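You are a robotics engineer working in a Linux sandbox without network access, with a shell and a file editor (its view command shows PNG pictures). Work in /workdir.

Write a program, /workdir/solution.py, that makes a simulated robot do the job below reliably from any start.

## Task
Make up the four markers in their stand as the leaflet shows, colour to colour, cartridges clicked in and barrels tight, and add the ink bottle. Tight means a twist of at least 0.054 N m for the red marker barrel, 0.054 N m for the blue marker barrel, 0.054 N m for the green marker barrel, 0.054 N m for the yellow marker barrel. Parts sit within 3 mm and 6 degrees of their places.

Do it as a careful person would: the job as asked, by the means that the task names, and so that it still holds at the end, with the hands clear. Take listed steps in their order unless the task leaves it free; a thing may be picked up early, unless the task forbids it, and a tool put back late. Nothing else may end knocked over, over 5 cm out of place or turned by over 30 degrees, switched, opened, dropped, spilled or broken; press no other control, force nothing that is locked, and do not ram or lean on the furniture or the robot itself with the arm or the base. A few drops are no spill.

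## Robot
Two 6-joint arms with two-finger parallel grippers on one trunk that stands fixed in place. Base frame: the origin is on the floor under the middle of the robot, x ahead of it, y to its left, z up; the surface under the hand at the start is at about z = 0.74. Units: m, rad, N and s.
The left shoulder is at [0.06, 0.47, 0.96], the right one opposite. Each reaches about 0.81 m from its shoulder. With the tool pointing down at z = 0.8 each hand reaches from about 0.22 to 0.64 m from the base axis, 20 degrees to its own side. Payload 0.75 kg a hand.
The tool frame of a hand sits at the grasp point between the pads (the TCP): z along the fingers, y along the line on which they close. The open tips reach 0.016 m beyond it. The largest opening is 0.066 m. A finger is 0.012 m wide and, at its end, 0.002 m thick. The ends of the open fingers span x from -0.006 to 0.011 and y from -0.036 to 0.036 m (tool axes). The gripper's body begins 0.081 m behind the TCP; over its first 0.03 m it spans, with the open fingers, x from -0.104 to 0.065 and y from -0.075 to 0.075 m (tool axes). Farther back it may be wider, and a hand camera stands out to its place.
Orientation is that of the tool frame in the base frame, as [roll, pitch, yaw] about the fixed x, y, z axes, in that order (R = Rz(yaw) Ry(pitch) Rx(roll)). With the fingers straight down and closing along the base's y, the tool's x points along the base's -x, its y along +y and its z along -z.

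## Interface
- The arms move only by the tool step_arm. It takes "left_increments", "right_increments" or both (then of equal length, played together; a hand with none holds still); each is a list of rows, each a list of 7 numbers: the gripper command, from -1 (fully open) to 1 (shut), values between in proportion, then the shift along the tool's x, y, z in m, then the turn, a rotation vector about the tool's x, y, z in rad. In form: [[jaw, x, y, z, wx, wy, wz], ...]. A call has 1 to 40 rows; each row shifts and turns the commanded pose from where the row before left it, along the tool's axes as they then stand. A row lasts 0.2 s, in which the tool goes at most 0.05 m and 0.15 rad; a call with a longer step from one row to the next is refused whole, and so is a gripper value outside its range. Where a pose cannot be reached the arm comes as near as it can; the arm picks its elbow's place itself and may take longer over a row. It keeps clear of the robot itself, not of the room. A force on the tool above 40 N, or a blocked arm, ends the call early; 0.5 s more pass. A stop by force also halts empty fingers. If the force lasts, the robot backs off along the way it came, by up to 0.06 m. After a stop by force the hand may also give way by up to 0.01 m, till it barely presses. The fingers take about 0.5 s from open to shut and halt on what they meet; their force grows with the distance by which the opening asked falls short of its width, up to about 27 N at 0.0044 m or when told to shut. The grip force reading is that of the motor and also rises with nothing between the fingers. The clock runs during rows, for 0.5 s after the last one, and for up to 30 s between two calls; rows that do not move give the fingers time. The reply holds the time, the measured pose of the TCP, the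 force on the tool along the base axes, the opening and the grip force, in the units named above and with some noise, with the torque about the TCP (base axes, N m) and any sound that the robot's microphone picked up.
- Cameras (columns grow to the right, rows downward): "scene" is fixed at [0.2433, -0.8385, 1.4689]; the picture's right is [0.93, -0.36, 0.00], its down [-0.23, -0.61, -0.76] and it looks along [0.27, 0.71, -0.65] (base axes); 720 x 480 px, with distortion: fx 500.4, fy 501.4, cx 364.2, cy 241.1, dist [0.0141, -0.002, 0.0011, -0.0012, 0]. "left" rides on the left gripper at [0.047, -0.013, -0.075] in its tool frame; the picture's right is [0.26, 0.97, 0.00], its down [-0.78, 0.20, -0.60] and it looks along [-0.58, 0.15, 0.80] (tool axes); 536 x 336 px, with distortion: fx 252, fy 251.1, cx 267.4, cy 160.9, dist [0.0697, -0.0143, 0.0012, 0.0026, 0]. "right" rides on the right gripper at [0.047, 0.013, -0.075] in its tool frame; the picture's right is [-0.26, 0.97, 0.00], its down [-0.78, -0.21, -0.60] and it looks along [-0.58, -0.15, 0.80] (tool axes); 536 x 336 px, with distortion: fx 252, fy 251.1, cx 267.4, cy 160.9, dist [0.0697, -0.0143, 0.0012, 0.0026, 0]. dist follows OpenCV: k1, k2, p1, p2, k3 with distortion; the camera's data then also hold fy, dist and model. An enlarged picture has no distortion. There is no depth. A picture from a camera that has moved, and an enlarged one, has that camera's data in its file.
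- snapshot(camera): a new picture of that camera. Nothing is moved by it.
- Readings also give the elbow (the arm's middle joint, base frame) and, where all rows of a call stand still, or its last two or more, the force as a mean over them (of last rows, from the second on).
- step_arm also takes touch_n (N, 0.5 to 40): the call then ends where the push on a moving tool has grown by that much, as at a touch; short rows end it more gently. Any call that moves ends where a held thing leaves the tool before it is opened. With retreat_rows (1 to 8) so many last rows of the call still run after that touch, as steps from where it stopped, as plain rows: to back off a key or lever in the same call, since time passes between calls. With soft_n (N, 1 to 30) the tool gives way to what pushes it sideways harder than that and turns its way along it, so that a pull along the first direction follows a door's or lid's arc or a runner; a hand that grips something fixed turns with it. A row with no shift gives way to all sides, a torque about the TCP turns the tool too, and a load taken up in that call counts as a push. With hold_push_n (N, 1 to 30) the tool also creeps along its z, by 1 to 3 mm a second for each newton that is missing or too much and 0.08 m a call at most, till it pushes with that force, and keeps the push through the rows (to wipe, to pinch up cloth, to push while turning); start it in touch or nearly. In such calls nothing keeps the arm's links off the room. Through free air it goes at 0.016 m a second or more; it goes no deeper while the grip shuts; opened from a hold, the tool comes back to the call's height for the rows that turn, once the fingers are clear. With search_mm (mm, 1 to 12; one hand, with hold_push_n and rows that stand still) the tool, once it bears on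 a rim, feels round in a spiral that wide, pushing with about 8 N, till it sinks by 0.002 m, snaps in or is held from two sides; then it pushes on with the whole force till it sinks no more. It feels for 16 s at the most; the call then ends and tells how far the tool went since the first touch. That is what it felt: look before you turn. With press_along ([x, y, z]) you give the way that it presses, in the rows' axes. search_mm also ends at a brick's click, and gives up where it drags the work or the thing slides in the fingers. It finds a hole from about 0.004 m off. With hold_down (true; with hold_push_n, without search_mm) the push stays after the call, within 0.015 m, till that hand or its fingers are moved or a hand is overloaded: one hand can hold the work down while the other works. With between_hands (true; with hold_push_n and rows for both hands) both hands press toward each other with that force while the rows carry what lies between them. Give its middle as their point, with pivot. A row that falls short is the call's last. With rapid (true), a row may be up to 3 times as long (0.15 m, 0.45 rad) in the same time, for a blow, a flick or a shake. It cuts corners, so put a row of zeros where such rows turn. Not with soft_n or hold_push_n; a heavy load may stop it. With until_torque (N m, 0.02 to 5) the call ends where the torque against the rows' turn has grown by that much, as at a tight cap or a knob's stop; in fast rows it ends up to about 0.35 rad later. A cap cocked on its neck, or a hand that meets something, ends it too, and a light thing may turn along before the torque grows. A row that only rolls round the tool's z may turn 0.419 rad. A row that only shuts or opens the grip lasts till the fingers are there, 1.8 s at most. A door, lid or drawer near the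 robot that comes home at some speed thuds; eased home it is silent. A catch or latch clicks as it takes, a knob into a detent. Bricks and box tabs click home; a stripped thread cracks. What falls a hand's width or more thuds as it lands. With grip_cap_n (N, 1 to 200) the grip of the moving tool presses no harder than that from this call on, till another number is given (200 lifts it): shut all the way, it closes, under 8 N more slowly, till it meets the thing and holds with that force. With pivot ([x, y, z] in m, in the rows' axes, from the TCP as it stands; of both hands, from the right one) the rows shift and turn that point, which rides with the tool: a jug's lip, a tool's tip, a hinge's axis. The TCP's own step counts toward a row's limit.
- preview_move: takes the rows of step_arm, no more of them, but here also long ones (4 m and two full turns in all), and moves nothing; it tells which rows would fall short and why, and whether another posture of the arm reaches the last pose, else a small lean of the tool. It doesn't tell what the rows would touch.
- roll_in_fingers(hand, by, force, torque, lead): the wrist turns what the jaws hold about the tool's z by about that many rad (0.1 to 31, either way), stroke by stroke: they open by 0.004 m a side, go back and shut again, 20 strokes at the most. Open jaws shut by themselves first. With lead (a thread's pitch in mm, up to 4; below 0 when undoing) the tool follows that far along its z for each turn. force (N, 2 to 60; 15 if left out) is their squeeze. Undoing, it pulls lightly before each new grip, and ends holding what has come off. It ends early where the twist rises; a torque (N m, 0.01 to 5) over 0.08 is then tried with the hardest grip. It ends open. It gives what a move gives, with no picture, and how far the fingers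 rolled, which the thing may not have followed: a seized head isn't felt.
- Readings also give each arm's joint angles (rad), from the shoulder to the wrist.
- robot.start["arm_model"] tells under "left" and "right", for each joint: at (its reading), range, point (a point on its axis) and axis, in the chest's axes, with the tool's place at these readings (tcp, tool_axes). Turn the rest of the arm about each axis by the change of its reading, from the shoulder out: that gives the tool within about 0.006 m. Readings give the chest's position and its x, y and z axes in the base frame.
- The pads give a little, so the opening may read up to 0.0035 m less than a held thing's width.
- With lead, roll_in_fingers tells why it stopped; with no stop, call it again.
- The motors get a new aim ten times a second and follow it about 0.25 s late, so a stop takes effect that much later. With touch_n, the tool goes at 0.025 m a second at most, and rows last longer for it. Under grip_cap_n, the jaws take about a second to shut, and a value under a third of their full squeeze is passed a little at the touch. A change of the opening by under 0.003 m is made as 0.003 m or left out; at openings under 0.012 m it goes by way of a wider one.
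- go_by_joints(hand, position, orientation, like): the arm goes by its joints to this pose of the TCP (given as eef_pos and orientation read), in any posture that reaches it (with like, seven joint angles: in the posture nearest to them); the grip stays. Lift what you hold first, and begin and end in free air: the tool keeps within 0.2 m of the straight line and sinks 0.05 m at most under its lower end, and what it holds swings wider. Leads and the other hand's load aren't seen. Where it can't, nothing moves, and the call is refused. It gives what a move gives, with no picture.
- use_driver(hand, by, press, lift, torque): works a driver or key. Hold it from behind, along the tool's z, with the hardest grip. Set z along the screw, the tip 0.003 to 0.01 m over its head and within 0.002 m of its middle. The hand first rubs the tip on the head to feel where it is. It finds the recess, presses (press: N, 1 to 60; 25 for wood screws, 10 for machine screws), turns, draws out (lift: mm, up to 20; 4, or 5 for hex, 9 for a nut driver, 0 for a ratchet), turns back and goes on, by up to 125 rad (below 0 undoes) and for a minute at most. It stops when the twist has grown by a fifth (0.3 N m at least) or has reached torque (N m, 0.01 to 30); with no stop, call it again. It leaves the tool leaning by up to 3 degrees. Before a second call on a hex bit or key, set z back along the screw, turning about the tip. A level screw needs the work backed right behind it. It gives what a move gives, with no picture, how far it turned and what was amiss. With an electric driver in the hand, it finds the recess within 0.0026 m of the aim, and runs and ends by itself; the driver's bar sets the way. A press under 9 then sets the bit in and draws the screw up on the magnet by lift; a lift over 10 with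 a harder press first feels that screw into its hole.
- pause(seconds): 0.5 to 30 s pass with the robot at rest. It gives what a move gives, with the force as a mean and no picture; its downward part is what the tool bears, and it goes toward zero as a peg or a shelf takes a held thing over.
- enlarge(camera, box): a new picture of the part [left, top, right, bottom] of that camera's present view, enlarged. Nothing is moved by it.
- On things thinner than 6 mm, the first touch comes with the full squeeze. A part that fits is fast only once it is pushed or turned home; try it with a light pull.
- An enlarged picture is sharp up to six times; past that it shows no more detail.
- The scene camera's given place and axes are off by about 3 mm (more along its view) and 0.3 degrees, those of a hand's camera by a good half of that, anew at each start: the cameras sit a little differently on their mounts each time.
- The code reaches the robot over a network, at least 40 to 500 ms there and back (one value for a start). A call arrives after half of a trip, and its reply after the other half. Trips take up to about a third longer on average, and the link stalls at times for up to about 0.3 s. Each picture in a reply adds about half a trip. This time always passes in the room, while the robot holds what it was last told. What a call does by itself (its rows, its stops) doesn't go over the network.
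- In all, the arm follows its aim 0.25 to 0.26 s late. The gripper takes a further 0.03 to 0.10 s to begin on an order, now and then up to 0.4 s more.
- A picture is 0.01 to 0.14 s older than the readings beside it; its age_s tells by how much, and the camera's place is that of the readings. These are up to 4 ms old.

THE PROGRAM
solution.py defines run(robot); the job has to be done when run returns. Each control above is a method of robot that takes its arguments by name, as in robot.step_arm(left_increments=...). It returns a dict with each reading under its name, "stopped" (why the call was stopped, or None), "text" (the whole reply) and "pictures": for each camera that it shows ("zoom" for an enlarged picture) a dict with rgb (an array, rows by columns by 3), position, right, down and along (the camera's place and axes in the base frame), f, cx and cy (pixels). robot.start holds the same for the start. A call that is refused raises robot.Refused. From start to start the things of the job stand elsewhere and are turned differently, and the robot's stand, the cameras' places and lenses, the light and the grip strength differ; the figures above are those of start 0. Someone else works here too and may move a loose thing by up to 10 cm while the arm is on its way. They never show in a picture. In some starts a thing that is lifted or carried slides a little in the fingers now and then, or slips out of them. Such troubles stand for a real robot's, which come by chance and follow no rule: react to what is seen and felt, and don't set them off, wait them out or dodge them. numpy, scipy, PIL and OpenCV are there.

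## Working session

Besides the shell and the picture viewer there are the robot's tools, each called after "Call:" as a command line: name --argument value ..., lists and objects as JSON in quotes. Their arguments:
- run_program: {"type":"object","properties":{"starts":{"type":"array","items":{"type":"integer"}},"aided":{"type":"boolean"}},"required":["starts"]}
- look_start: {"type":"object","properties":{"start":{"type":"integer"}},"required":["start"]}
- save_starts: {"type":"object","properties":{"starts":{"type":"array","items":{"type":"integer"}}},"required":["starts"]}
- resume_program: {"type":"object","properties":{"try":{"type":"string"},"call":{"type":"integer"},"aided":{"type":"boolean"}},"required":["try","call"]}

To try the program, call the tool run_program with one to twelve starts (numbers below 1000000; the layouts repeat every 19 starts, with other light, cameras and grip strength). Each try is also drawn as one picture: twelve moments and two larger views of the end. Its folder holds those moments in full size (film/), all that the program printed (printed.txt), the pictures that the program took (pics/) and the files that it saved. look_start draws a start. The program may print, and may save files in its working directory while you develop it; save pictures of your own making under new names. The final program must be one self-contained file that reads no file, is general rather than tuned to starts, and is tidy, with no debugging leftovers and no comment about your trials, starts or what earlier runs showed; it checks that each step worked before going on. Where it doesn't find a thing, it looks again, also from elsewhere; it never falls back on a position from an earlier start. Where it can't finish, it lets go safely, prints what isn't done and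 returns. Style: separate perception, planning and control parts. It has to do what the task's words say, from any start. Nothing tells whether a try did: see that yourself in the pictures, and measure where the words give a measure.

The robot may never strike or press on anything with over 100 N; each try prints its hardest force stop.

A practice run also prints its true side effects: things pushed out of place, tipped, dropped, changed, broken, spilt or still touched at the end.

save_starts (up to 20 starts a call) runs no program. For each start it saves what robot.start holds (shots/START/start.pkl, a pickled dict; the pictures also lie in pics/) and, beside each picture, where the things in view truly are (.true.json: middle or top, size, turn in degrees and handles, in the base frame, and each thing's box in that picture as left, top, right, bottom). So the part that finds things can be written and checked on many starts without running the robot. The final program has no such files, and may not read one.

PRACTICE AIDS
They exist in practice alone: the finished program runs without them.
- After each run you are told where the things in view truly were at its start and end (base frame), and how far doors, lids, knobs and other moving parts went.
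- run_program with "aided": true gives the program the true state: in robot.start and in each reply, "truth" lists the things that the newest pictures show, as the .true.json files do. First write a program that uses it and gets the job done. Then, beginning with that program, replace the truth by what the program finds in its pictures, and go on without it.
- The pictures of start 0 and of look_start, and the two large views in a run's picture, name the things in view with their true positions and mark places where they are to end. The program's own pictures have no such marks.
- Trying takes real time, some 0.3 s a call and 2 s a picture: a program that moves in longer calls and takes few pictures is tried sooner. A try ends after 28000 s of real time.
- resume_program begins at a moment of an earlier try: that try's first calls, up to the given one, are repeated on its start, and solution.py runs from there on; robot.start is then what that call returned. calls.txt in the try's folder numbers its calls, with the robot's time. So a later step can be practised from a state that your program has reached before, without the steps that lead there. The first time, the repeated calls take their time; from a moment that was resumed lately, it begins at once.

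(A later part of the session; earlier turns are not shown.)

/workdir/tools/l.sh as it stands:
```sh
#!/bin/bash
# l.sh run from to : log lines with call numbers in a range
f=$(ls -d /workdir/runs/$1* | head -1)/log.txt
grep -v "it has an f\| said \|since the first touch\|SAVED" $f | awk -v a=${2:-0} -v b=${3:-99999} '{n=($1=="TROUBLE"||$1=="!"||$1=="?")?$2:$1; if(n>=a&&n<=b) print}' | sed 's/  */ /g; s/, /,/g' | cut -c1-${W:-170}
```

```bash
cd /workdir; echo "== 19"; tools/l.sh 048_start19 195 275 | cut -c1-150; echo "== 21"; tools/l.sh 048_start21 318 380 | cut -c1-150; echo "== 26"; grep -B4 -A4 "stopped in.*force" runs/048_start26/log.txt | cut -c1-150;  echo "== 33"; tools/l.sh 048_start33 890 985 | cut -c1-150; grep -B3 -A3 "stopped in.*force" runs/048_start33/log.txt | cut -c1-150
```

```text
== 19
 196 stand v48 ([-0.4,0.1,0.5,0.1,0.1,-0.2],0.99,275) 
 197 seat v49 ([0.4,-0.1,-0.2,-0.1,0.9,-0.3],0.98,89) ([0.0,0.0,-0.5],0.0,0)
197 done green nib unit ([0.0,0.0,-0.5],0.0,0) 366.1 cpu 45
 201 inspect v50 ([0.2,-2.7,1.2,1.3,0.2,-0.3],0.86,133) ([0.331,0.254,0.748],-17.0,90)
201 pick yellow nib unit L merit -0.97 tilt 42 open 30 379.4
 214 take l [-1.1,1.0,0.7] lag [-1,21,-2,-5,2,2] w 0.0305
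 215 shut l [-1.0,1.0,0.6] lag [-1,21,-2,-5,2,2] w 0.0174
 216 lifted l [-0.3,0.6,-0.0] lag [2,-16,1,0,9,-3] w 0.0174
 217 held v51 ([-1.0,0.8,-0.6,0.9,-0.4,0.3],0.82,114) ([0.329,0.255,0.788],-16.0,90)
TROUBLE 217 trouble Trouble("the yellow nib unit can't be handed over as it is held") ['advance','deliver','receive']
 223 locate v52 ([0.4,-0.1,0.1,1.3,-0.2,0.2],0.99,362) (([0.439,-0.067,0.76],-28.0,0),array([ 0.4429,-0.0642,-0.4818]))
TROUBLE 224 trouble Trouble("the yellow nib unit can't be handed over as it is held") ['advance','deliver','receive']
 226 locate v53 ([-0.0,-0.2,-0.3,1.5,-0.1,0.0],0.99,362) (([0.439,-0.067,0.76],-28.0,0),array([ 0.4428,-0.0644,-0.4817]))
TROUBLE 227 trouble Trouble("the yellow nib unit can't be handed over as it is held") ['advance','deliver','receive']
 229 locate v54 ([0.1,0.1,-0.2,1.6,-0.1,0.0],0.99,366) (([0.439,-0.067,0.76],-28.0,0),array([ 0.4429,-0.0643,-0.4817]))
 244 stock yellow nib unit 0.43 [0.504 0.421 0.745] lying [-1. 2. -3.]
 247 inspect v57 ([-0.5,-0.8,0.6,0.4,0.5,-0.1],0.8,128) ([0.505,0.419,0.748],78.0,90)
247 pick yellow nib unit L merit 2.09 tilt 10 open 35 469.9
 258 take l [0.4,-0.2,0.5] lag [1,20,10,5,-7,1] w 0.035
 259 shut l [0.8,-0.3,0.4] lag [1,20,8,4,-2,-5] w 0.0174
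 260 lifted l [-0.2,0.2,0.3] lag [1,-21,-2,-3,-5,4] w 0.0174
 261 held v58 ([-0.4,-0.2,0.9,-0.1,0.8,0.1],0.76,102) ([0.506,0.418,0.789],79.0,90)
 263 held v59 ([-0.1,0.3,-0.2,0.2,0.2,0.3],0.85,113) ([0.37,0.011,0.88],-25.0,27)
 267 meet v60 ([1.0,1.8,-3.4,-0.4,-0.2,-0.5],0.95,61) ([0.37,0.012,0.878],-24.0,27)
 269 meet v61 ([0.7,-0.4,-1.2,-0.3,-0.1,-0.6],0.91,64) ([0.37,0.012,0.878],-24.0,27)
 275 received r [1.1,-0.0,-0.4] lag [1,21,-13,5,6,-3] w 0.0154
== 21
 327 probe r [1.3,1.4,11.6] lag [0,40,0,-8,-3,-2] w 0.0154
 329 held v70 ([0.1,0.0,-0.1,-0.0,-0.2,-0.2],0.79,101) ([0.471,-0.1,0.805],-103.0,1)
 331 stand v71 ([-0.1,0.2,0.1,-0.1,0.1,-0.0],0.99,113) 
 340 probe r [0.1,1.2,3.3] lag [0,26,1,-3,0,6] w 0.0154
 345 stand v72 ([0.9,-0.1,0.8,-0.0,0.1,0.1],0.98,303) 
 346 seat v73 ([-0.4,-0.2,1.1,0.2,-0.1,-0.9],0.89,64) ([0.3,-0.4,-0.5],0.0,0)
346 done yellow nib unit ([0.3,-0.4,-0.5],0.0,0) 585.0 cpu 52
TROUBLE 346 trouble Trouble('there is no way to take the red nib unit') ['advance','fetch']
 352 locate v74 ([-1.2,0.1,0.8,1.4,-0.2,-0.0],1.0,375) (([0.433,-0.06,0.76],-43.0,0),array([ 0.429 ,-0.06 ,-0.7458]))
 358 board [0.4013 0.305 0.0046] [ 0.3993 0.2961 -0.0215]
 362 stock red nib unit 0.56 [0.394 0.318 0.756] lying [-5. 0. -0.]
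 365 inspect v77 ([0.8,-0.5,0.7,0.1,0.1,-0.4],0.93,147) ([0.399,0.318,0.756],89.0,90)
365 pick red nib unit L merit 2.09 tilt 10 open 35 624.0
 375 take l [-1.4,0.5,-0.4] lag [2,17,7,2,-9,-3] w 0.0352
 376 shut l [-1.4,0.2,-0.6] lag [2,17,7,-1,-7,0] w 0.0176
 377 lifted l [0.7,0.1,-1.4] lag [1,-21,-6,12,10,-17] w 0.0176
 378 held v78 ([0.7,0.1,0.4,-0.3,-0.9,0.1],0.82,113) ([0.4,0.319,0.795],88.0,90)
 380 held v79 ([-0.0,-0.1,-0.0,-0.1,-0.1,-0.2],0.86,117) ([0.37,0.025,0.89],33.0,66)
== 26
  81 force [-5.8219 -1.3874 -0.    ] 
  88 locate v27 ([-34.8, 19.7, -0.2, 1.9, -0.2, 13.5], 0.98, 331) (([0.363, -0.174, 0.76], 78.0, 0), array([ 0.3652, -0.1744,  1.3765]))
88 stroke R recess [0.15 0.01 0.  ] lean 20 to [ 0.4655 -0.1416  0.8607]
  92 down r [0.5, -1.0, -1.3] lag [3, 15, 12, -3, -11, 5] w 0.0001
   ! 97 stopped in row 2 (right hand) the force on the tool passed its limit at 40 N (the readings are from after the stop); the commanded pose is now
  97 drag r [-122.0, -7.3, -1.0] lag [0, 25, 8, 0, 0, 1] w 0.0001
  97 force [ 3.7996  2.1094 -4.    ] 
  104 locate v28 ([-75.4, 49.2, -0.3, 0.3, 0.3, 23.8], 0.98, 270) (([0.377, -0.167, 0.76], 73.0, 0), array([ 0.379 , -0.1667,  1.2765]))
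104 stroke R side [ 0.11  0.07 -0.02] [ 0.088 -0.047  0.   ] lean 10 to [ 0.4331 -0.1943  0.8874]
--
  121 force [ 0.8248 -3.8101 -0.    ] 
  128 locate v29 ([-1.9, -2.1, -0.7, -1.1, -0.2, -1.4], 0.99, 360) (([0.43, -0.197, 0.76], 49.0, 0), array([ 0.4335, -0.197 ,  0.8629]))
128 stroke R red [-0.008  0.1    0.   ] lean 10 to [ 0.4474 -0.1217  0.5489]
  133 down r [0.6, 0.3, -0.3] lag [-3, 13, 12, -1, -4, -2] w 0.0
   ! 136 stopped in row 2 (right hand) the force on the tool passed its limit at 40 N (the readings are from after the stop); the commanded pose is no
  136 drag r [7.8, -83.9, 0.4] lag [-1, 19, 6, -1, 2, 2] w 0.0
  136 force [ 0.8524  3.242  -4.    ] 
  143 locate v30 ([-44.5, -46.5, -0.0, -1.0, -0.6, 16.1], 0.99, 369) (([0.432, -0.185, 0.76], 47.0, 0), array([ 0.4337, -0.1846,  0.8307]))
143 stroke R side [-0.16  0.02 -0.02] [0.026 0.043 0.   ] lean 10 to [ 0.4665 -0.1503  0.767 ]
  147 down r [2.5, 1.6, 1.5] lag [-1, 15, 8, 0, -5, 1] w 0.0
   ! 150 stopped in row 2 (right hand) the force on the tool passed its limit at 54 N (the readings are from after the stop); the commanded pose is no
  150 drag r [-27.4, -44.5, 1.7] lag [-1, 17, 6, 0, 0, 0] w 0.0
  150 force [ 0.658   2.0565 -0.    ] 
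  157 locate v31 ([-44.5, -0.9, -0.1, -0.4, -0.3, 3.0], 0.98, 432) (([0.433, -0.182, 0.76], 46.0, 0), array([ 0.4351, -0.1819,  0.8195]))
157 stroke R recess [0.05  0.002 0.   ] lean 20 to [ 0.4753 -0.17    0.6861]
== 33
 892 rolled r [-1.5,0.7,-1.8] lag [-3,26,1,0,9,7] w 0.0178
 892 twist 0.044 
 901 rolled r [-2.3,0.6,-1.5] lag [-1,30,0,1,9,10] w 0.0178
 901 twist 0.013 
 ! 908 stopped in row 36 (right hand) the torque grew by the amount asked; the commanded pose is now the measured one
 908 rolled r [-2.0,0.9,-0.3] lag [0,28,4,0,3,1] w 0.018
 908 twist 0.001 
 909 twist 0.08 
 910 twist 0.11 
 911 twist 0.092 
 912 twist 0.131 
 913 twist 0.16 
 914 twist 0.159 
 915 twist 0.169 
 916 twist 0.188 
 917 twist 0.161 
 918 twist 0.156 
 919 twist 0.17 
 920 twist 0.148 
 921 twist 0.143 
 922 twist 0.147 
 ! 923 stopped in row 12 (right hand) the held thing left the tool; the commanded pose is now the measured one
 923 rolled r [-4.2,5.1,0.7] lag [0,28,4,0,3,1] w 0.0
 923 twist 0.048 
 924 twist 0.069 
 925 twist 0.079 
 926 twist 0.088 
 927 twist 0.031 
 928 twist 0.079 
 929 twist 0.025 
 930 twist 0.043 
 931 twist 0.013 
 932 twist -0.007 
 933 twist 0.025 
 934 twist 0.016 
 935 twist 0.044 
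 936 twist 0.018 
 937 twist 0.038 
TROUBLE 937 trouble Trouble('the yellow marker barrel slipped from the fingers') ['advance','fasten','screw_on']
 944 locate v139 ([0.4,-0.3,0.9,2.0,-0.1,-0.0],0.92,313) (([0.435,-0.085,0.76],-10.0,0),array([ 0.4346,-0.0902,-0.1892]))
 948 stand v140 ([-0.4,-0.4,0.6,0.1,-0.7,-0.0],1.0,256) 
 957 above r [0.5,0.9,2.5] lag [2,17,-5,-2,5,4] w 0.031
 ! 960 stopped in row 3 (right hand) the torque grew by the amount asked; the commanded pose is now the measured one
 960 rolled r [0.3,2.0,2.5] lag [0,29,4,0,3,1] w 0.0178
 960 twist 0.039 
 961 twist 0.096 
 962 twist 0.154 
 963 twist 0.143 
 964 twist 0.189 
 965 twist 0.16 
 966 twist 0.178 
 967 twist 0.209 
 968 twist 0.218 
 969 twist 0.248 
 971 screwed 0 True
 975 stand v141 ([-0.1,0.6,1.1,0.1,-0.7,-0.0],0.99,281) 
 976 seat v142 ([0.1,-0.1,4.6,0.1,-0.0,-0.0],0.73,104) ([-0.0,-1.0,-0.0],-7.0,0)
 979 stand v143 ([-0.4,-0.1,0.4,-0.4,-0.3,0.1],0.96,217) 
 980 seat v144 ([-0.6,1.1,-0.0,-0.6,-0.3,0.0],0.85,128) ([-0.0,-1.0,-0.0],-7.0,0)
980 done yellow marker barrel ([-0.0,-1.0,-0.0],-7.0,0) 1777.7 cpu 85
 983 inspect v145 ([1.2,-0.8,-4.2,-0.2,-0.8,0.0],0.78,94) ([0.298,-0.4,0.779],144.0,0)
983 pick ink bottle R merit 2.43 tilt 10 open 37 1787.8
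SAVED survey call 61 149.9
61 stroke L side [-0.04  0.07 -0.02] [-0.043 -0.144  0.   ] lean 20 to [ 0.4316 -0.098   0.0313]
  65 down l [-1.9, 0.3, -1.3] lag [1, 17, 7, 5, -8, -6] w 0.0003
   ! 79 stopped in row 2 (left hand) the force on the tool passed its limit at 40 N (the readings are from after the stop); the commanded pose is now 
  79 drag l [9.8, 28.6, 5.2] lag [-1, 27, 5, -2, 1, -1] w 0.0003
  79 force [-0.759  -2.4753 -0.    ] 
  86 locate v27 ([7.4, 23.9, 0.4, -0.1, 0.5, -5.6], 0.99, 419) (([0.443, -0.069, 0.76], -3.0, 0), array([ 0.4383, -0.0739, -0.0663]))
```

```bash
cd /workdir; echo "== 30"; tools/l.sh 048_start30 1150 1531 | grep -v " stand v" | cut -c1-140; echo "== 31"; tools/l.sh 048_start31 615 700 | cut -c1-150
```

```text
== 30
 1150 seat v171 ([-0.0,-0.7,0.7,-0.4,0.5,-0.0],0.81,120) ([0.2,-0.2,-0.0],10.0,0)
1150 done red marker barrel ([0.2,-0.2,-0.0],10.0,0) 2029.0 cpu 104
1150 stroke R side [ 0. -0.07 -0.02] [0.068 0.031 0. ] lean 20 to [ 0.4499 -0.0431 -1.1508]
 1154 down r [-1.3,-1.2,-1.1] lag [2,17,6,-6,-4,6] w 0.0
 1165 drag r [3.1,-0.3,-0.6] lag [-6,12,-7,-9,-9,2] w 0.0
 1165 force [ 1.7797 1.48 -0. ] 
 1172 locate v172 ([1.0,2.2,-0.1,0.9,0.2,-0.8],0.99,309) (([0.453,-0.038,0.76],-66.0,0),array([ 0.4523,-0.0431,-1.1649]))
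1172 stroke L side [-0.11 -0.07 -0.02] [0.159 0.033 0. ] lean 20 to [ 0.5497 -0.0322 -1.7855]
 1178 down l [1.5,0.8,0.2] lag [-2,23,4,-4,1,5] w 0.0
 1197 drag l [-1.3,-3.2,1.4] lag [-25,25,-9,-24,0,8] w 0.0
 1197 force [ 1.6783 0.3568 -0. ] 
 1204 locate v173 ([9.7,-5.2,-0.9,0.3,0.4,-4.1],0.9,276) (([0.544,-0.036,0.76],-106.0,0),array([ 0.5425,-0.0406,-1.8572]))
 1208 inspect v174 ([-0.9,-0.8,-0.2,-1.8,0.5,-0.0],0.9,113) ([0.492,-0.334,0.779],-173.0,0)
1208 pick ink bottle R merit 2.61 tilt 0 open 37 2134.0
 1215 take r [-0.1,0.5,0.6] lag [0,17,8,3,-4,-6] w 0.036
 1216 shut r [-0.3,0.7,0.4] lag [0,17,8,1,-4,-3] w 0.0198
 1217 lifted r [0.4,0.4,-2.0] lag [-1,-23,-5,1,0,-3] w 0.0198
 1218 held v175 ([-1.0,0.5,-0.2,-0.1,0.8,0.0],0.86,71) ([0.494,-0.334,0.818],-172.0,1)
 1222 held v177 ([0.2,-0.4,-0.3,-0.3,-0.4,-0.0],0.86,73) ([0.515,-0.137,0.83],156.0,0)
 1236 probe r [3.2,1.4,10.0] lag [3,36,13,4,2,-2] w 0.0194
 1238 held v179 ([-2.2,-7.5,3.5,-9.4,2.9,0.2],0.87,72) ([0.518,-0.137,0.829],156.0,0)
 1250 probe r [1.4,2.3,11.9] lag [1,28,16,1,2,4] w 0.0194
 1252 held v181 ([3.7,1.5,-0.9,2.1,-4.1,0.1],0.83,69) ([0.518,-0.136,0.828],156.0,7)
 1266 probe r [2.4,1.9,11.3] lag [2,29,19,-2,0,5] w 0.0194
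 1268 held v183 ([0.1,-1.3,-0.3,-1.0,-0.2,-0.0],0.8,67) ([0.519,-0.138,0.829],157.0,2)
 1280 probe r [3.2,1.8,11.2] lag [2,32,21,0,-1,2] w 0.0198
 1282 held v185 ([0.3,-1.6,-0.4,-1.3,-0.4,-0.0],0.81,70) ([0.516,-0.138,0.829],158.0,1)
 1294 probe r [2.0,1.5,10.9] lag [2,32,18,-5,-7,0] w 0.0194
 1296 held v187 ([-0.2,-1.3,0.2,-1.3,0.2,0.0],0.86,73) ([0.518,-0.139,0.83],159.0,1)
 1309 probe r [3.2,2.0,11.0] lag [2,29,18,2,7,-3] w 0.0194
 1311 held v189 ([-4.7,-1.7,2.8,-2.1,5.9,0.1],0.82,68) ([0.517,-0.139,0.83],159.0,0)
 1323 probe r [2.1,1.6,12.7] lag [-4,34,15,-6,2,2] w 0.0194
 1325 held v191 ([-0.5,-0.4,-0.8,-0.3,0.2,0.0],0.85,73) ([0.519,-0.14,0.829],160.0,5)
 1337 probe r [1.6,1.5,11.6] lag [-3,33,15,-4,-7,0] w 0.0194
TROUBLE 1338 trouble Trouble("the ink bottle didn't go in") ['advance','deliver','insert']
 1343 locate v193 ([0.4,-2.9,1.3,-0.7,0.1,0.1],0.71,123) (([0.544,-0.036,0.76],-105.0,0),array([ 0.5423,-0.0412,-1.8557]))
 1347 held v195 ([0.5,2.9,-5.4,2.2,0.1,-0.0],0.82,73) ([0.518,-0.135,0.824],160.0,7)
 1359 probe r [3.2,1.9,13.1] lag [-1,25,21,1,2,-3] w 0.0194
 1361 held v197 ([0.6,-1.0,-2.8,-0.8,-0.7,-0.0],0.78,72) ([0.52,-0.138,0.829],160.0,6)
 1373 probe r [1.9,1.8,10.0] lag [-4,32,19,-1,-9,-8] w 0.0194
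 1375 held v199 ([-0.8,-0.3,2.1,-0.1,0.8,0.0],0.82,74) ([0.519,-0.138,0.829],160.0,5)
 1390 probe r [2.1,0.5,12.4] lag [6,33,24,5,-3,0] w 0.0194
 1392 held v201 ([0.6,-0.9,-3.7,-0.9,-0.4,-0.0],0.82,79) ([0.519,-0.136,0.827],160.0,5)
 1407 probe r [2.2,0.7,12.1] lag [1,32,23,-4,0,1] w 0.0194
 1409 held v203 ([-1.3,0.5,0.2,0.5,1.2,-0.0],0.79,76) ([0.52,-0.137,0.832],161.0,4)
 1423 probe r [0.6,1.9,11.3] lag [-7,32,22,-6,1,3] w 0.0194
 1425 held v205 ([-2.4,-1.5,-2.2,-1.2,3.0,0.0],0.78,80) ([0.523,-0.141,0.83],160.0,5)
 1437 probe r [1.7,0.2,10.4] lag [1,28,21,-2,-3,-2] w 0.0194
 1439 held v207 ([1.2,0.9,4.1,0.5,-1.8,0.0],0.76,73) ([0.522,-0.137,0.831],161.0,8)
 1453 probe r [2.0,1.1,13.5] lag [0,31,15,4,7,1] w 0.0194
 1455 held v209 ([-2.1,-0.5,-4.4,-0.2,2.4,0.0],0.78,80) ([0.52,-0.137,0.83],161.0,6)
 1469 probe r [5.6,4.4,10.2] lag [0,38,8,-7,0,0] w 0.0194
TROUBLE 1470 trouble Trouble("the ink bottle didn't go in") ['advance','deliver','insert']
 1475 locate v211 ([0.9,-2.6,1.3,-0.7,-0.1,-0.2],0.85,152) (([0.544,-0.036,0.76],-105.0,0),array([ 0.5421,-0.0417,-1.8566]))
 1479 held v213 ([3.1,-1.2,0.4,-0.5,-4.1,-0.0],0.73,69) ([0.517,-0.138,0.831],176.0,6)
 1492 probe r [2.6,4.8,9.4] lag [1,29,14,-6,-6,-2] w 0.0194
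 1494 held v215 ([1.7,-2.6,-0.3,-2.2,-1.9,-0.0],0.9,83) ([0.518,-0.138,0.832],176.0,4)
 1508 probe r [0.2,2.5,2.7] lag [-5,20,13,-2,-6,-8] w 0.0194
 1514 seat v218 ([-0.4,0.1,-0.9,0.4,0.9,-0.0],0.92,83) ([0.0,-1.6,0.5],-21.0,0)
1514 done ink bottle ([0.0,-1.6,0.5],-21.0,0) 2492.8 cpu 131
 1518 seat v220 ([0.1,-0.4,-0.2,-0.5,0.0,-0.0],0.88,132) ([0.4,0.2,-0.0],9.0,0)
 1521 seat v222 ([-0.4,0.3,-0.2,-0.0,0.7,0.0],0.92,140) ([0.3,-0.4,-0.0],4.0,0)
 1524 seat v224 ([-0.9,0.4,-0.4,-0.1,0.5,0.0],0.89,133) ([-1.0,-0.3,-0.0],11.0,0)
 1527 seat v226 ([-0.2,0.3,-0.0,0.7,1.1,-0.0],0.83,126) ([-0.1,-0.6,-0.0],-5.0,0)
 1530 seat v228 ([0.4,-0.6,-1.7,-1.1,0.2,0.0],0.99,93) ([0.0,-1.6,0.5],-21.0,0)
== 31
 617 stand v111 ([0.7,-0.9,-0.6,0.4,-0.1,0.4],0.81,197) 
 618 seat v112 ([0.3,0.3,-0.7,4.0,-0.7,-0.0],0.97,83) ([-0.3,1.0,1.0],1.0,0)
 622 stand v113 ([-0.6,1.2,1.3,0.1,-0.0,0.0],0.99,157) 
 626 above r [0.4,0.6,-0.1] lag [-3,17,3,0,10,-9] w 0.0214
 628 push 6 r [-0.2,0.1,-1.0] lag [0,27,14,-1,0,1] w 0.0084
 629 push 10 r [-0.7,-0.2,-1.0] lag [0,37,14,1,6,-1] w 0.0084
 ! 630 heard snap
 630 push 14 r [-1.3,-0.8,-1.9] lag [0,41,19,1,4,0] w 0.0084
633 done red ink cartridge ([-0.3,1.0,-0.0],1.0,0) 948.5 cpu 81
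TROUBLE 633 trouble Trouble('there is no way to take the green ink cartridge') ['advance','fetch']
 639 locate v114 ([-0.4,0.2,1.1,0.9,0.3,0.1],0.99,294) (([0.44,-0.123,0.76],35.0,0),array([ 0.4345,-0.1234,0.6079]))
 643 board [ 0.4665 -0.503 0.1385] [ 0.4666 -0.5032 0.1369]
 667 stock green ink cartridge 0.23 [ 0.349 -0.426 0.752] lying [-160. -490. -27.]
 670 inspect v127 ([1.9,-3.9,41.0,-87.5,-25.0,-24.8],0.51,30) ([0.509,0.064,0.779],-92.0,0)
TROUBLE 670 trouble Trouble("the green ink cartridge isn't where it was") ['advance','fetch','inspect']
 676 locate v128 ([-0.2,0.2,1.0,0.8,0.3,0.0],0.99,295) (([0.44,-0.123,0.76],35.0,0),array([ 0.4343,-0.1233,0.6081]))
 680 board [ 0.4665 -0.5029 0.1385] [ 0.4666 -0.5032 0.1369]
```

```bash
cd /workdir && ls && wc -l src/*.py && ls runs | tail -15
```

```text
exp
pics
runs
shots
solution.py
src
src_040
src_044
src_045
src_048
start0
tools
v
   256 src/a_geom.py
   186 src/b_edges.py
   193 src/c_shapes.py
   274 src/d_find.py
    59 src/e_calib.py
   550 src/f_plan.py
   229 src/f_shove.py
   318 src/g_control.py
   467 src/h_hand.py
   339 src/i_job.py
  2871 total
045_start8
046_start3
047_start13
048_start19
048_start20
048_start21
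048_start23
048_start25
048_start26
048_start28
048_start29
048_start30
048_start31
048_start33
048_start36
```

```bash
cd /workdir && cat src/i_job.py
```

```text
# ======================================================================
# The job
# ======================================================================

UPRIGHT_REACH, BOTTLE_REACH, LEANING_REACH = 0.58, 0.68, 0.725   # from a shoulder, as the fingers lean more and more
SETBACKS = 7   # per part, before it is given up


class Job:
    """The left hand fetches nibs and cartridges; the right one, which reaches the stand upright, does the rest."""

    def __init__(self, robot):
        self.link, self.scene = Link(robot), Scene()
        chest = np.array(robot.start["chest position"], float)
        self.hands = [Hand(Arm(self.link, name, Kinematics(robot.start["arm_model"][name], chest)), self.scene)
                      for name in ("left", "right")]
        self.left, self.right = self.hands
        self.left.partner, self.right.partner = self.right, self.left
        self.arms = [hand.kin for hand in self.hands]
        self.home, self.current, self.strokes = None, None, 0

    def working(self, hand):
        """A hand, with the other one out of its way."""
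        hand.partner.park()
        return hand

    def hand_of(self, kin):
        return self.working(self.hands[self.arms.index(kin)])

    # ---- finding things

    def scene_view(self):
        view = View(self.link.call("snapshot", camera="scene")["pictures"]["scene"])
        view.white = white_of(view)
        return view

    def look_at(self, target, unlike=()):
        """A picture of a place by the hand that is nearer to it, or else by the other; None if neither can."""
        for hand in sorted(self.hands, key=lambda hand: norm(target - hand.kin.shoulder)):
            view = self.working(hand).look_at(target, unlike=unlike)
            if view:
                return view
        return None

    def locate_stand(self, hand=None):
        """Find the stand, first about where it was and then all over the table."""
        scene, views = self.scene, []
        elsewhere = [np.array([x, y, STAND_TOP]) for x in (0.42, 0.55) for y in (0.0, -0.15, 0.15)]
        for place in [scene.stand[:3, 3]] * 2 + elsewhere:
            view = hand.look_at(place) if hand and not views else self.look_at(place, views)
            fit = view and find_stand(view, scene.filled())
            dbg("locate", view, fit, scene.stand)
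            if fit:
                scene.put_stand(fit.T)
                return
            views += [view] if view else []
            hand = None
        raise Trouble("the stand isn't to be found")

    def calibrate_arms(self):
        """Learn both arms' errors from the stand. Returns the pictures taken."""
        scene = self.scene
        scene.stand = stand_pose([0.5, 0.0, 0.0])
        for hand in self.hands:
            hand.park()
        fit = find_stand(self.scene_view())
        if fit:
            scene.put_stand(fit.T)
        else:
            self.locate_stand()
        for _ in range(3):
            seen = [self.working(hand).sightings() for hand in self.hands]
            if all(len(sightings) >= 4 for _, sightings in seen):
                group = [sighting for _, sightings in seen for sighting in sightings]
                place = calibrate(self.arms, group)
                misfits = [norm(sighting.misfit(place)) for sighting in group]
                dbg("calibrated", place, np.round(misfits, 1))
                if np.percentile(misfits, 80) < 8:
                    scene.put_stand(stand_pose(place))
                    return [hand.arm.corrected(view) for hand, (views, _) in zip(self.hands, seen) for view in views]
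                for kin in self.arms:
                    kin.set_errors(np.zeros(18))
            self.locate_stand()
        raise Trouble("the arms couldn't be calibrated")

    def view_board(self, hand):
        """Pictures that take in the whole of the board on a hand's side."""
        self.working(hand)
        views = [hand.look_at(np.array([0.45, hand.side * y, BOARD_TOP]), 0.36) for y in (0.25, 0.45)]
        return [view for view in views if view]

    def survey(self, earlier):
        """Find the boards, the parts on them and the table's edge."""
        scene, every = self.scene, list(earlier)
        for hand, shapes in ((self.right, (BARREL, BOTTLE)), (self.left, (NIB, CARTRIDGE))):
            views = self.view_board(hand)
            fit = find_board(views, hand.side)
            board = fit.T if fit else shift(0.45, hand.side * 0.35, BOARD_TOP)
            for x, y in ((-0.11, -0.06), (-0.11, 0.06), (0.03, 0.06), (0.03, -0.06)):
                views += [view for view in [hand.look_at(apply(board, [x, y, 0.0]), unlike=views[2:])] if view]
            fit = find_board(views, hand.side)
            if fit:
                scene.put_board(hand.side, fit.T)
                scene.back = max(scene.back, fit.T[0, 3] + BOARD_HALF[0] + 0.06)
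            for view in views: dbg("survey", view, None, None)
            self.take_stock(views[2:], [part for part in scene.parts.values() if part.shape in shapes])
            for view in views[2:]:
                scene.add_collars(find_collars(view, scene.on_board))
            every += views
        front = find_front(every)
        scene.front = front if front else min([board[0, 3] - BOARD_HALF[0] for board in scene.boards.values()], default=0.3)
        scene.unseen, self.home = 0.0, scene.stand
        dbg("front", front, scene.back)

    def take_stock(self, views, parts):
        """Place each of some missing parts where the pictures show it best and no other part is."""
        scene = self.scene
        found = [(fit, part) for part in parts
                 for fit in agreed_parts(views, part.shape, part.colour, scene.floor, scene.in_work_area)]
        for fit, part in sorted(found, key=lambda pair: -pair[0].score):
            middle = apply(fit.T, EZ * part.shape.length / 2)
            taken = any(other.colour == part.colour and other.shape is not COLLAR and norm(other.middle - middle) < 0.03
                        for other in scene.things())
            if part.T is None and fit.score > 0.2 and not taken:
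                scene.rest(part, fit.T)
                dbg("stock", part, fit.score)

    def search(self, part):
        """Look for a missing part, first where it last was and then farther and farther from there."""
        scene, views = self.scene, []
        if part.last_seen is not None and norm((part.last_seen - scene.seat(part)[:3, 3])[:2]) < 0.03:
            scene.put_in(part)   # it may have dropped into its seat
            with contextlib.suppress(Trouble):
                self.working(self.right).check_seat(part, PUT_IN[part.shape], at_hand=False)
            if part.T is not None:
                return
        if part.last_seen is not None and scene.on_board(part.last_seen):   # the whole board may have been moved
            hand = min(self.hands, key=lambda hand: norm(part.last_seen - hand.kin.shoulder))
            fit = find_board(self.view_board(hand), hand.side)
            dbg("board", fit and place_of(fit.T), place_of(scene.boards[hand.side]))
            if fit and norm(fit.T[:2, 3] - scene.boards.get(hand.side, fit.T)[:2, 3]) > 0.006:
                scene.put_board(hand.side, fit.T)
        last = scene.stand[:3, 3] if part.last_seen is None else part.last_seen
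        last = np.array([*last[:2], BOARD_TOP])
        places = sorted((np.array([x, y, BOARD_TOP]) for x in (scene.front + 0.08, scene.front + 0.25)
                         for y in np.arange(-0.6, 0.61, 0.15)), key=lambda place: norm(place - last))
        for place in [last] + places:
            for _ in range(2):
                view = self.look_at(place, views[-1:])
                views += [view] if view else []
                if view: dbg("search", view, None, None)
            self.take_stock(views[-2:], [part])
            if part.T is not None:
                return
        part.setbacks += 3
        raise Trouble(f"the {part.name} isn't to be found")

    # ---- the steps

    def slide_stand(self, shortfall, strokes=8):
        """Slide the stand, with whichever hands are free, until a measure of its place is met."""
        scene = self.scene
        for _ in range(strokes):
            if measured(shortfall, scene.stand) <= 0:
                break
            stroke = next_stroke(scene, [hand.kin for hand in self.hands if not hand.held], shortfall)
            if stroke is None or self.strokes >= 30:
                break
            self.strokes += 1
            dbg("stroke", stroke)
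            hand, before = self.hand_of(stroke.kin), scene.stand
            hand.shove(stroke)
            self.locate_stand(hand)
            if travel(before, scene.stand) < 0.3 * travel(before, stroke.stand):
                scene.failed_strokes.append(stroke.bar(stroke.kin, 0.1))

    def fetch(self, parts):
        """Take up the handiest of some loose parts."""
        self.current, pick = best_move(self.arms, self.scene, parts)
        if pick is None:
            self.current = part = min(parts, key=lambda part: part.setbacks)
            if self.scene.floor(part.middle) < STAND_TOP:   # it may lie too close to the stand for the fingers
                self.slide_stand(both(closer_than(0.035, part), self.workable(part.shape)), 3)
            part.lose()
            raise Trouble(f"there is no way to take the {part.name}")
        part, hand = self.current, self.hand_of(pick.kin)
        hand.arm.grip(pick.opening)
        if not hand.inspect(part, pick.tool):
            part.setbacks += 0.5
            return
        pick = best_move(self.arms, self.scene, [part])[1]
        if pick is None:
            raise Trouble(f"there is no room to take the {part.name}")
        dbg("pick", part, pick)
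        hand = self.hand_of(pick.kin)
        hand.take(part, pick)
        if pick.leave is None:
            hand.check_held()
        else:
            hand.put_down(pick.leave)

    def deliver(self, hand):
        """Bring the part that a hand holds to its seat, by way of the other hand if need be."""
        part = self.current = hand.held
        if best_seating(hand.kin, self.scene, part, hand.grasp) is None:
            self.working(hand).partner.receive()
            hand = hand.partner
        self.working(hand).insert()
        hand.check_seat(part, PUT_IN[part.shape])

    def fasten(self, part):
        self.current = part
        if part.shape is CARTRIDGE and not part.clicked:
            self.working(self.right).click_in(part)
        elif part.shape is BARREL:
            self.working(self.right).screw_on(part)
            self.right.check_seat(part, FITTED)
        part.done = True
        dbg("done", part)

    def workable(self, shape):
        """A measure of how far places of the stand are from letting the arms fit a kind of part and what follows it."""
        scene, right = self.scene, self.right.kin
        if shape is BOTTLE:
            return within_reach(scene, [scene.parts[BOTTLE, None]], [(right, BOTTLE_REACH)])
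        reaches = [(right, UPRIGHT_REACH)] + ([] if shape is BARREL else [(self.left.kin, LEANING_REACH)])
        return within_reach(scene, [scene.parts[BARREL, colour] for colour in COLOURS], reaches)

    def advance(self, parts):
        """Do the next thing toward getting some parts of one kind into the stand."""
        self.slide_stand(self.workable(parts[0].shape))
        holding = [hand for hand in self.hands if hand.held]
        seated = [part for part in parts if part.in_stand]
        missing = [part for part in parts if part.T is None]
        if holding:
            self.deliver(holding[0])
        elif seated:
            self.fasten(seated[0])
        elif missing:
            self.current = missing[0]
            self.search(missing[0])
        else:
            self.fetch(parts)

    def lay_down(self, hand):
        part = hand.held
        T = best_laying(hand.kin, self.scene, part, hand.grasp)
        if T is None:
            raise Trouble(f"there is no place to leave the {part.name}")
        self.working(hand).put_down(T)
        part.lose()

    def recover(self, trouble):
        """Get both hands into free air and catch up with what has changed."""
        print(f"setback: {trouble}")
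        dbg("trouble", trouble)
        if self.current:
            self.current.setbacks += 1
        for hand in sorted(self.hands, key=lambda hand: bool(hand.held)):
            if not hand.parked():
                hand.retreat()
        for hand in self.hands:
            hand.park()
        self.locate_stand()
        for hand in self.hands:
            hand.fumbles += 1
            if hand.held and hand.fumbles > 2:
                self.lay_down(hand)

    def due(self, shape):
        """The parts of a kind that are still to be fitted and can be."""
        under = {CARTRIDGE: NIB, BARREL: CARTRIDGE}.get(shape)
        return [part for part in self.scene.parts.values() if part.shape is shape and not part.done
                and part.setbacks < SETBACKS and (under is None or self.scene.parts[under, part.colour].done)]

    def attempt(self, step, *arguments):
        """Run a step; after a setback, recover. Returns whether the step went through."""
        self.current = None
        try:
            step(*arguments)
            return True
        except Exception as trouble:   # whatever went wrong, the hands have to get clear
            try:
                self.recover(trouble)
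            except Exception as further:
                print(f"setback: {further}")
                dbg("trouble", further)
            return False

    def prepare(self):
        self.survey(self.calibrate_arms())

    def fit_all(self, shape):
        for _ in range(60):
            if not self.due(shape):
                break
            self.attempt(self.advance, self.due(shape))

    def return_stand(self):
        for goal in (near_to(self.home, 0.03, 0.3), near_to(self.home), near_to(self.home)):
            self.attempt(self.slide_stand, goal, 3)

    def review(self, part):
        self.current = part
        self.working(self.right).check_seat(part, FITTED, at_hand=False)

    def assemble(self):
        """Fit the parts in the leaflet's order, put the stand back, and make good what a last look finds amiss."""
        for _ in range(2):
            for shape in (NIB, CARTRIDGE, BARREL):
                self.fit_all(shape)
            if measured(self.workable(BOTTLE), self.home) < -0.02:
                self.return_stand()   # the empty recess gives the fingers a hold
            self.fit_all(BOTTLE)
            self.return_stand()
            shown = [part for part in self.scene.parts.values() if part.done and part.shape in (BARREL, BOTTLE)]
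            if all([self.attempt(self.review, part) for part in shown]):
                break

    def finish(self):
        """Lay down whatever is still held, get the hands clear and tell what isn't done."""
        for hand in self.hands * 2:
            if hand.still_holds():
                self.attempt(self.lay_down, hand)
        for hand in self.hands:
            self.attempt(hand.park)
        left_over = [part.name for part in self.scene.parts.values() if not part.done]
        print("not fitted: " + ", ".join(left_over) if left_over else "all parts are fitted")
        if self.home is not None and measured(near_to(self.home), self.scene.stand) > 0.005:
            print("the stand isn't back in its place")


def run(robot):
    job = Job(robot)
    if any(job.attempt(job.prepare) for _ in range(3)):
        job.assemble()
    job.finish()
```

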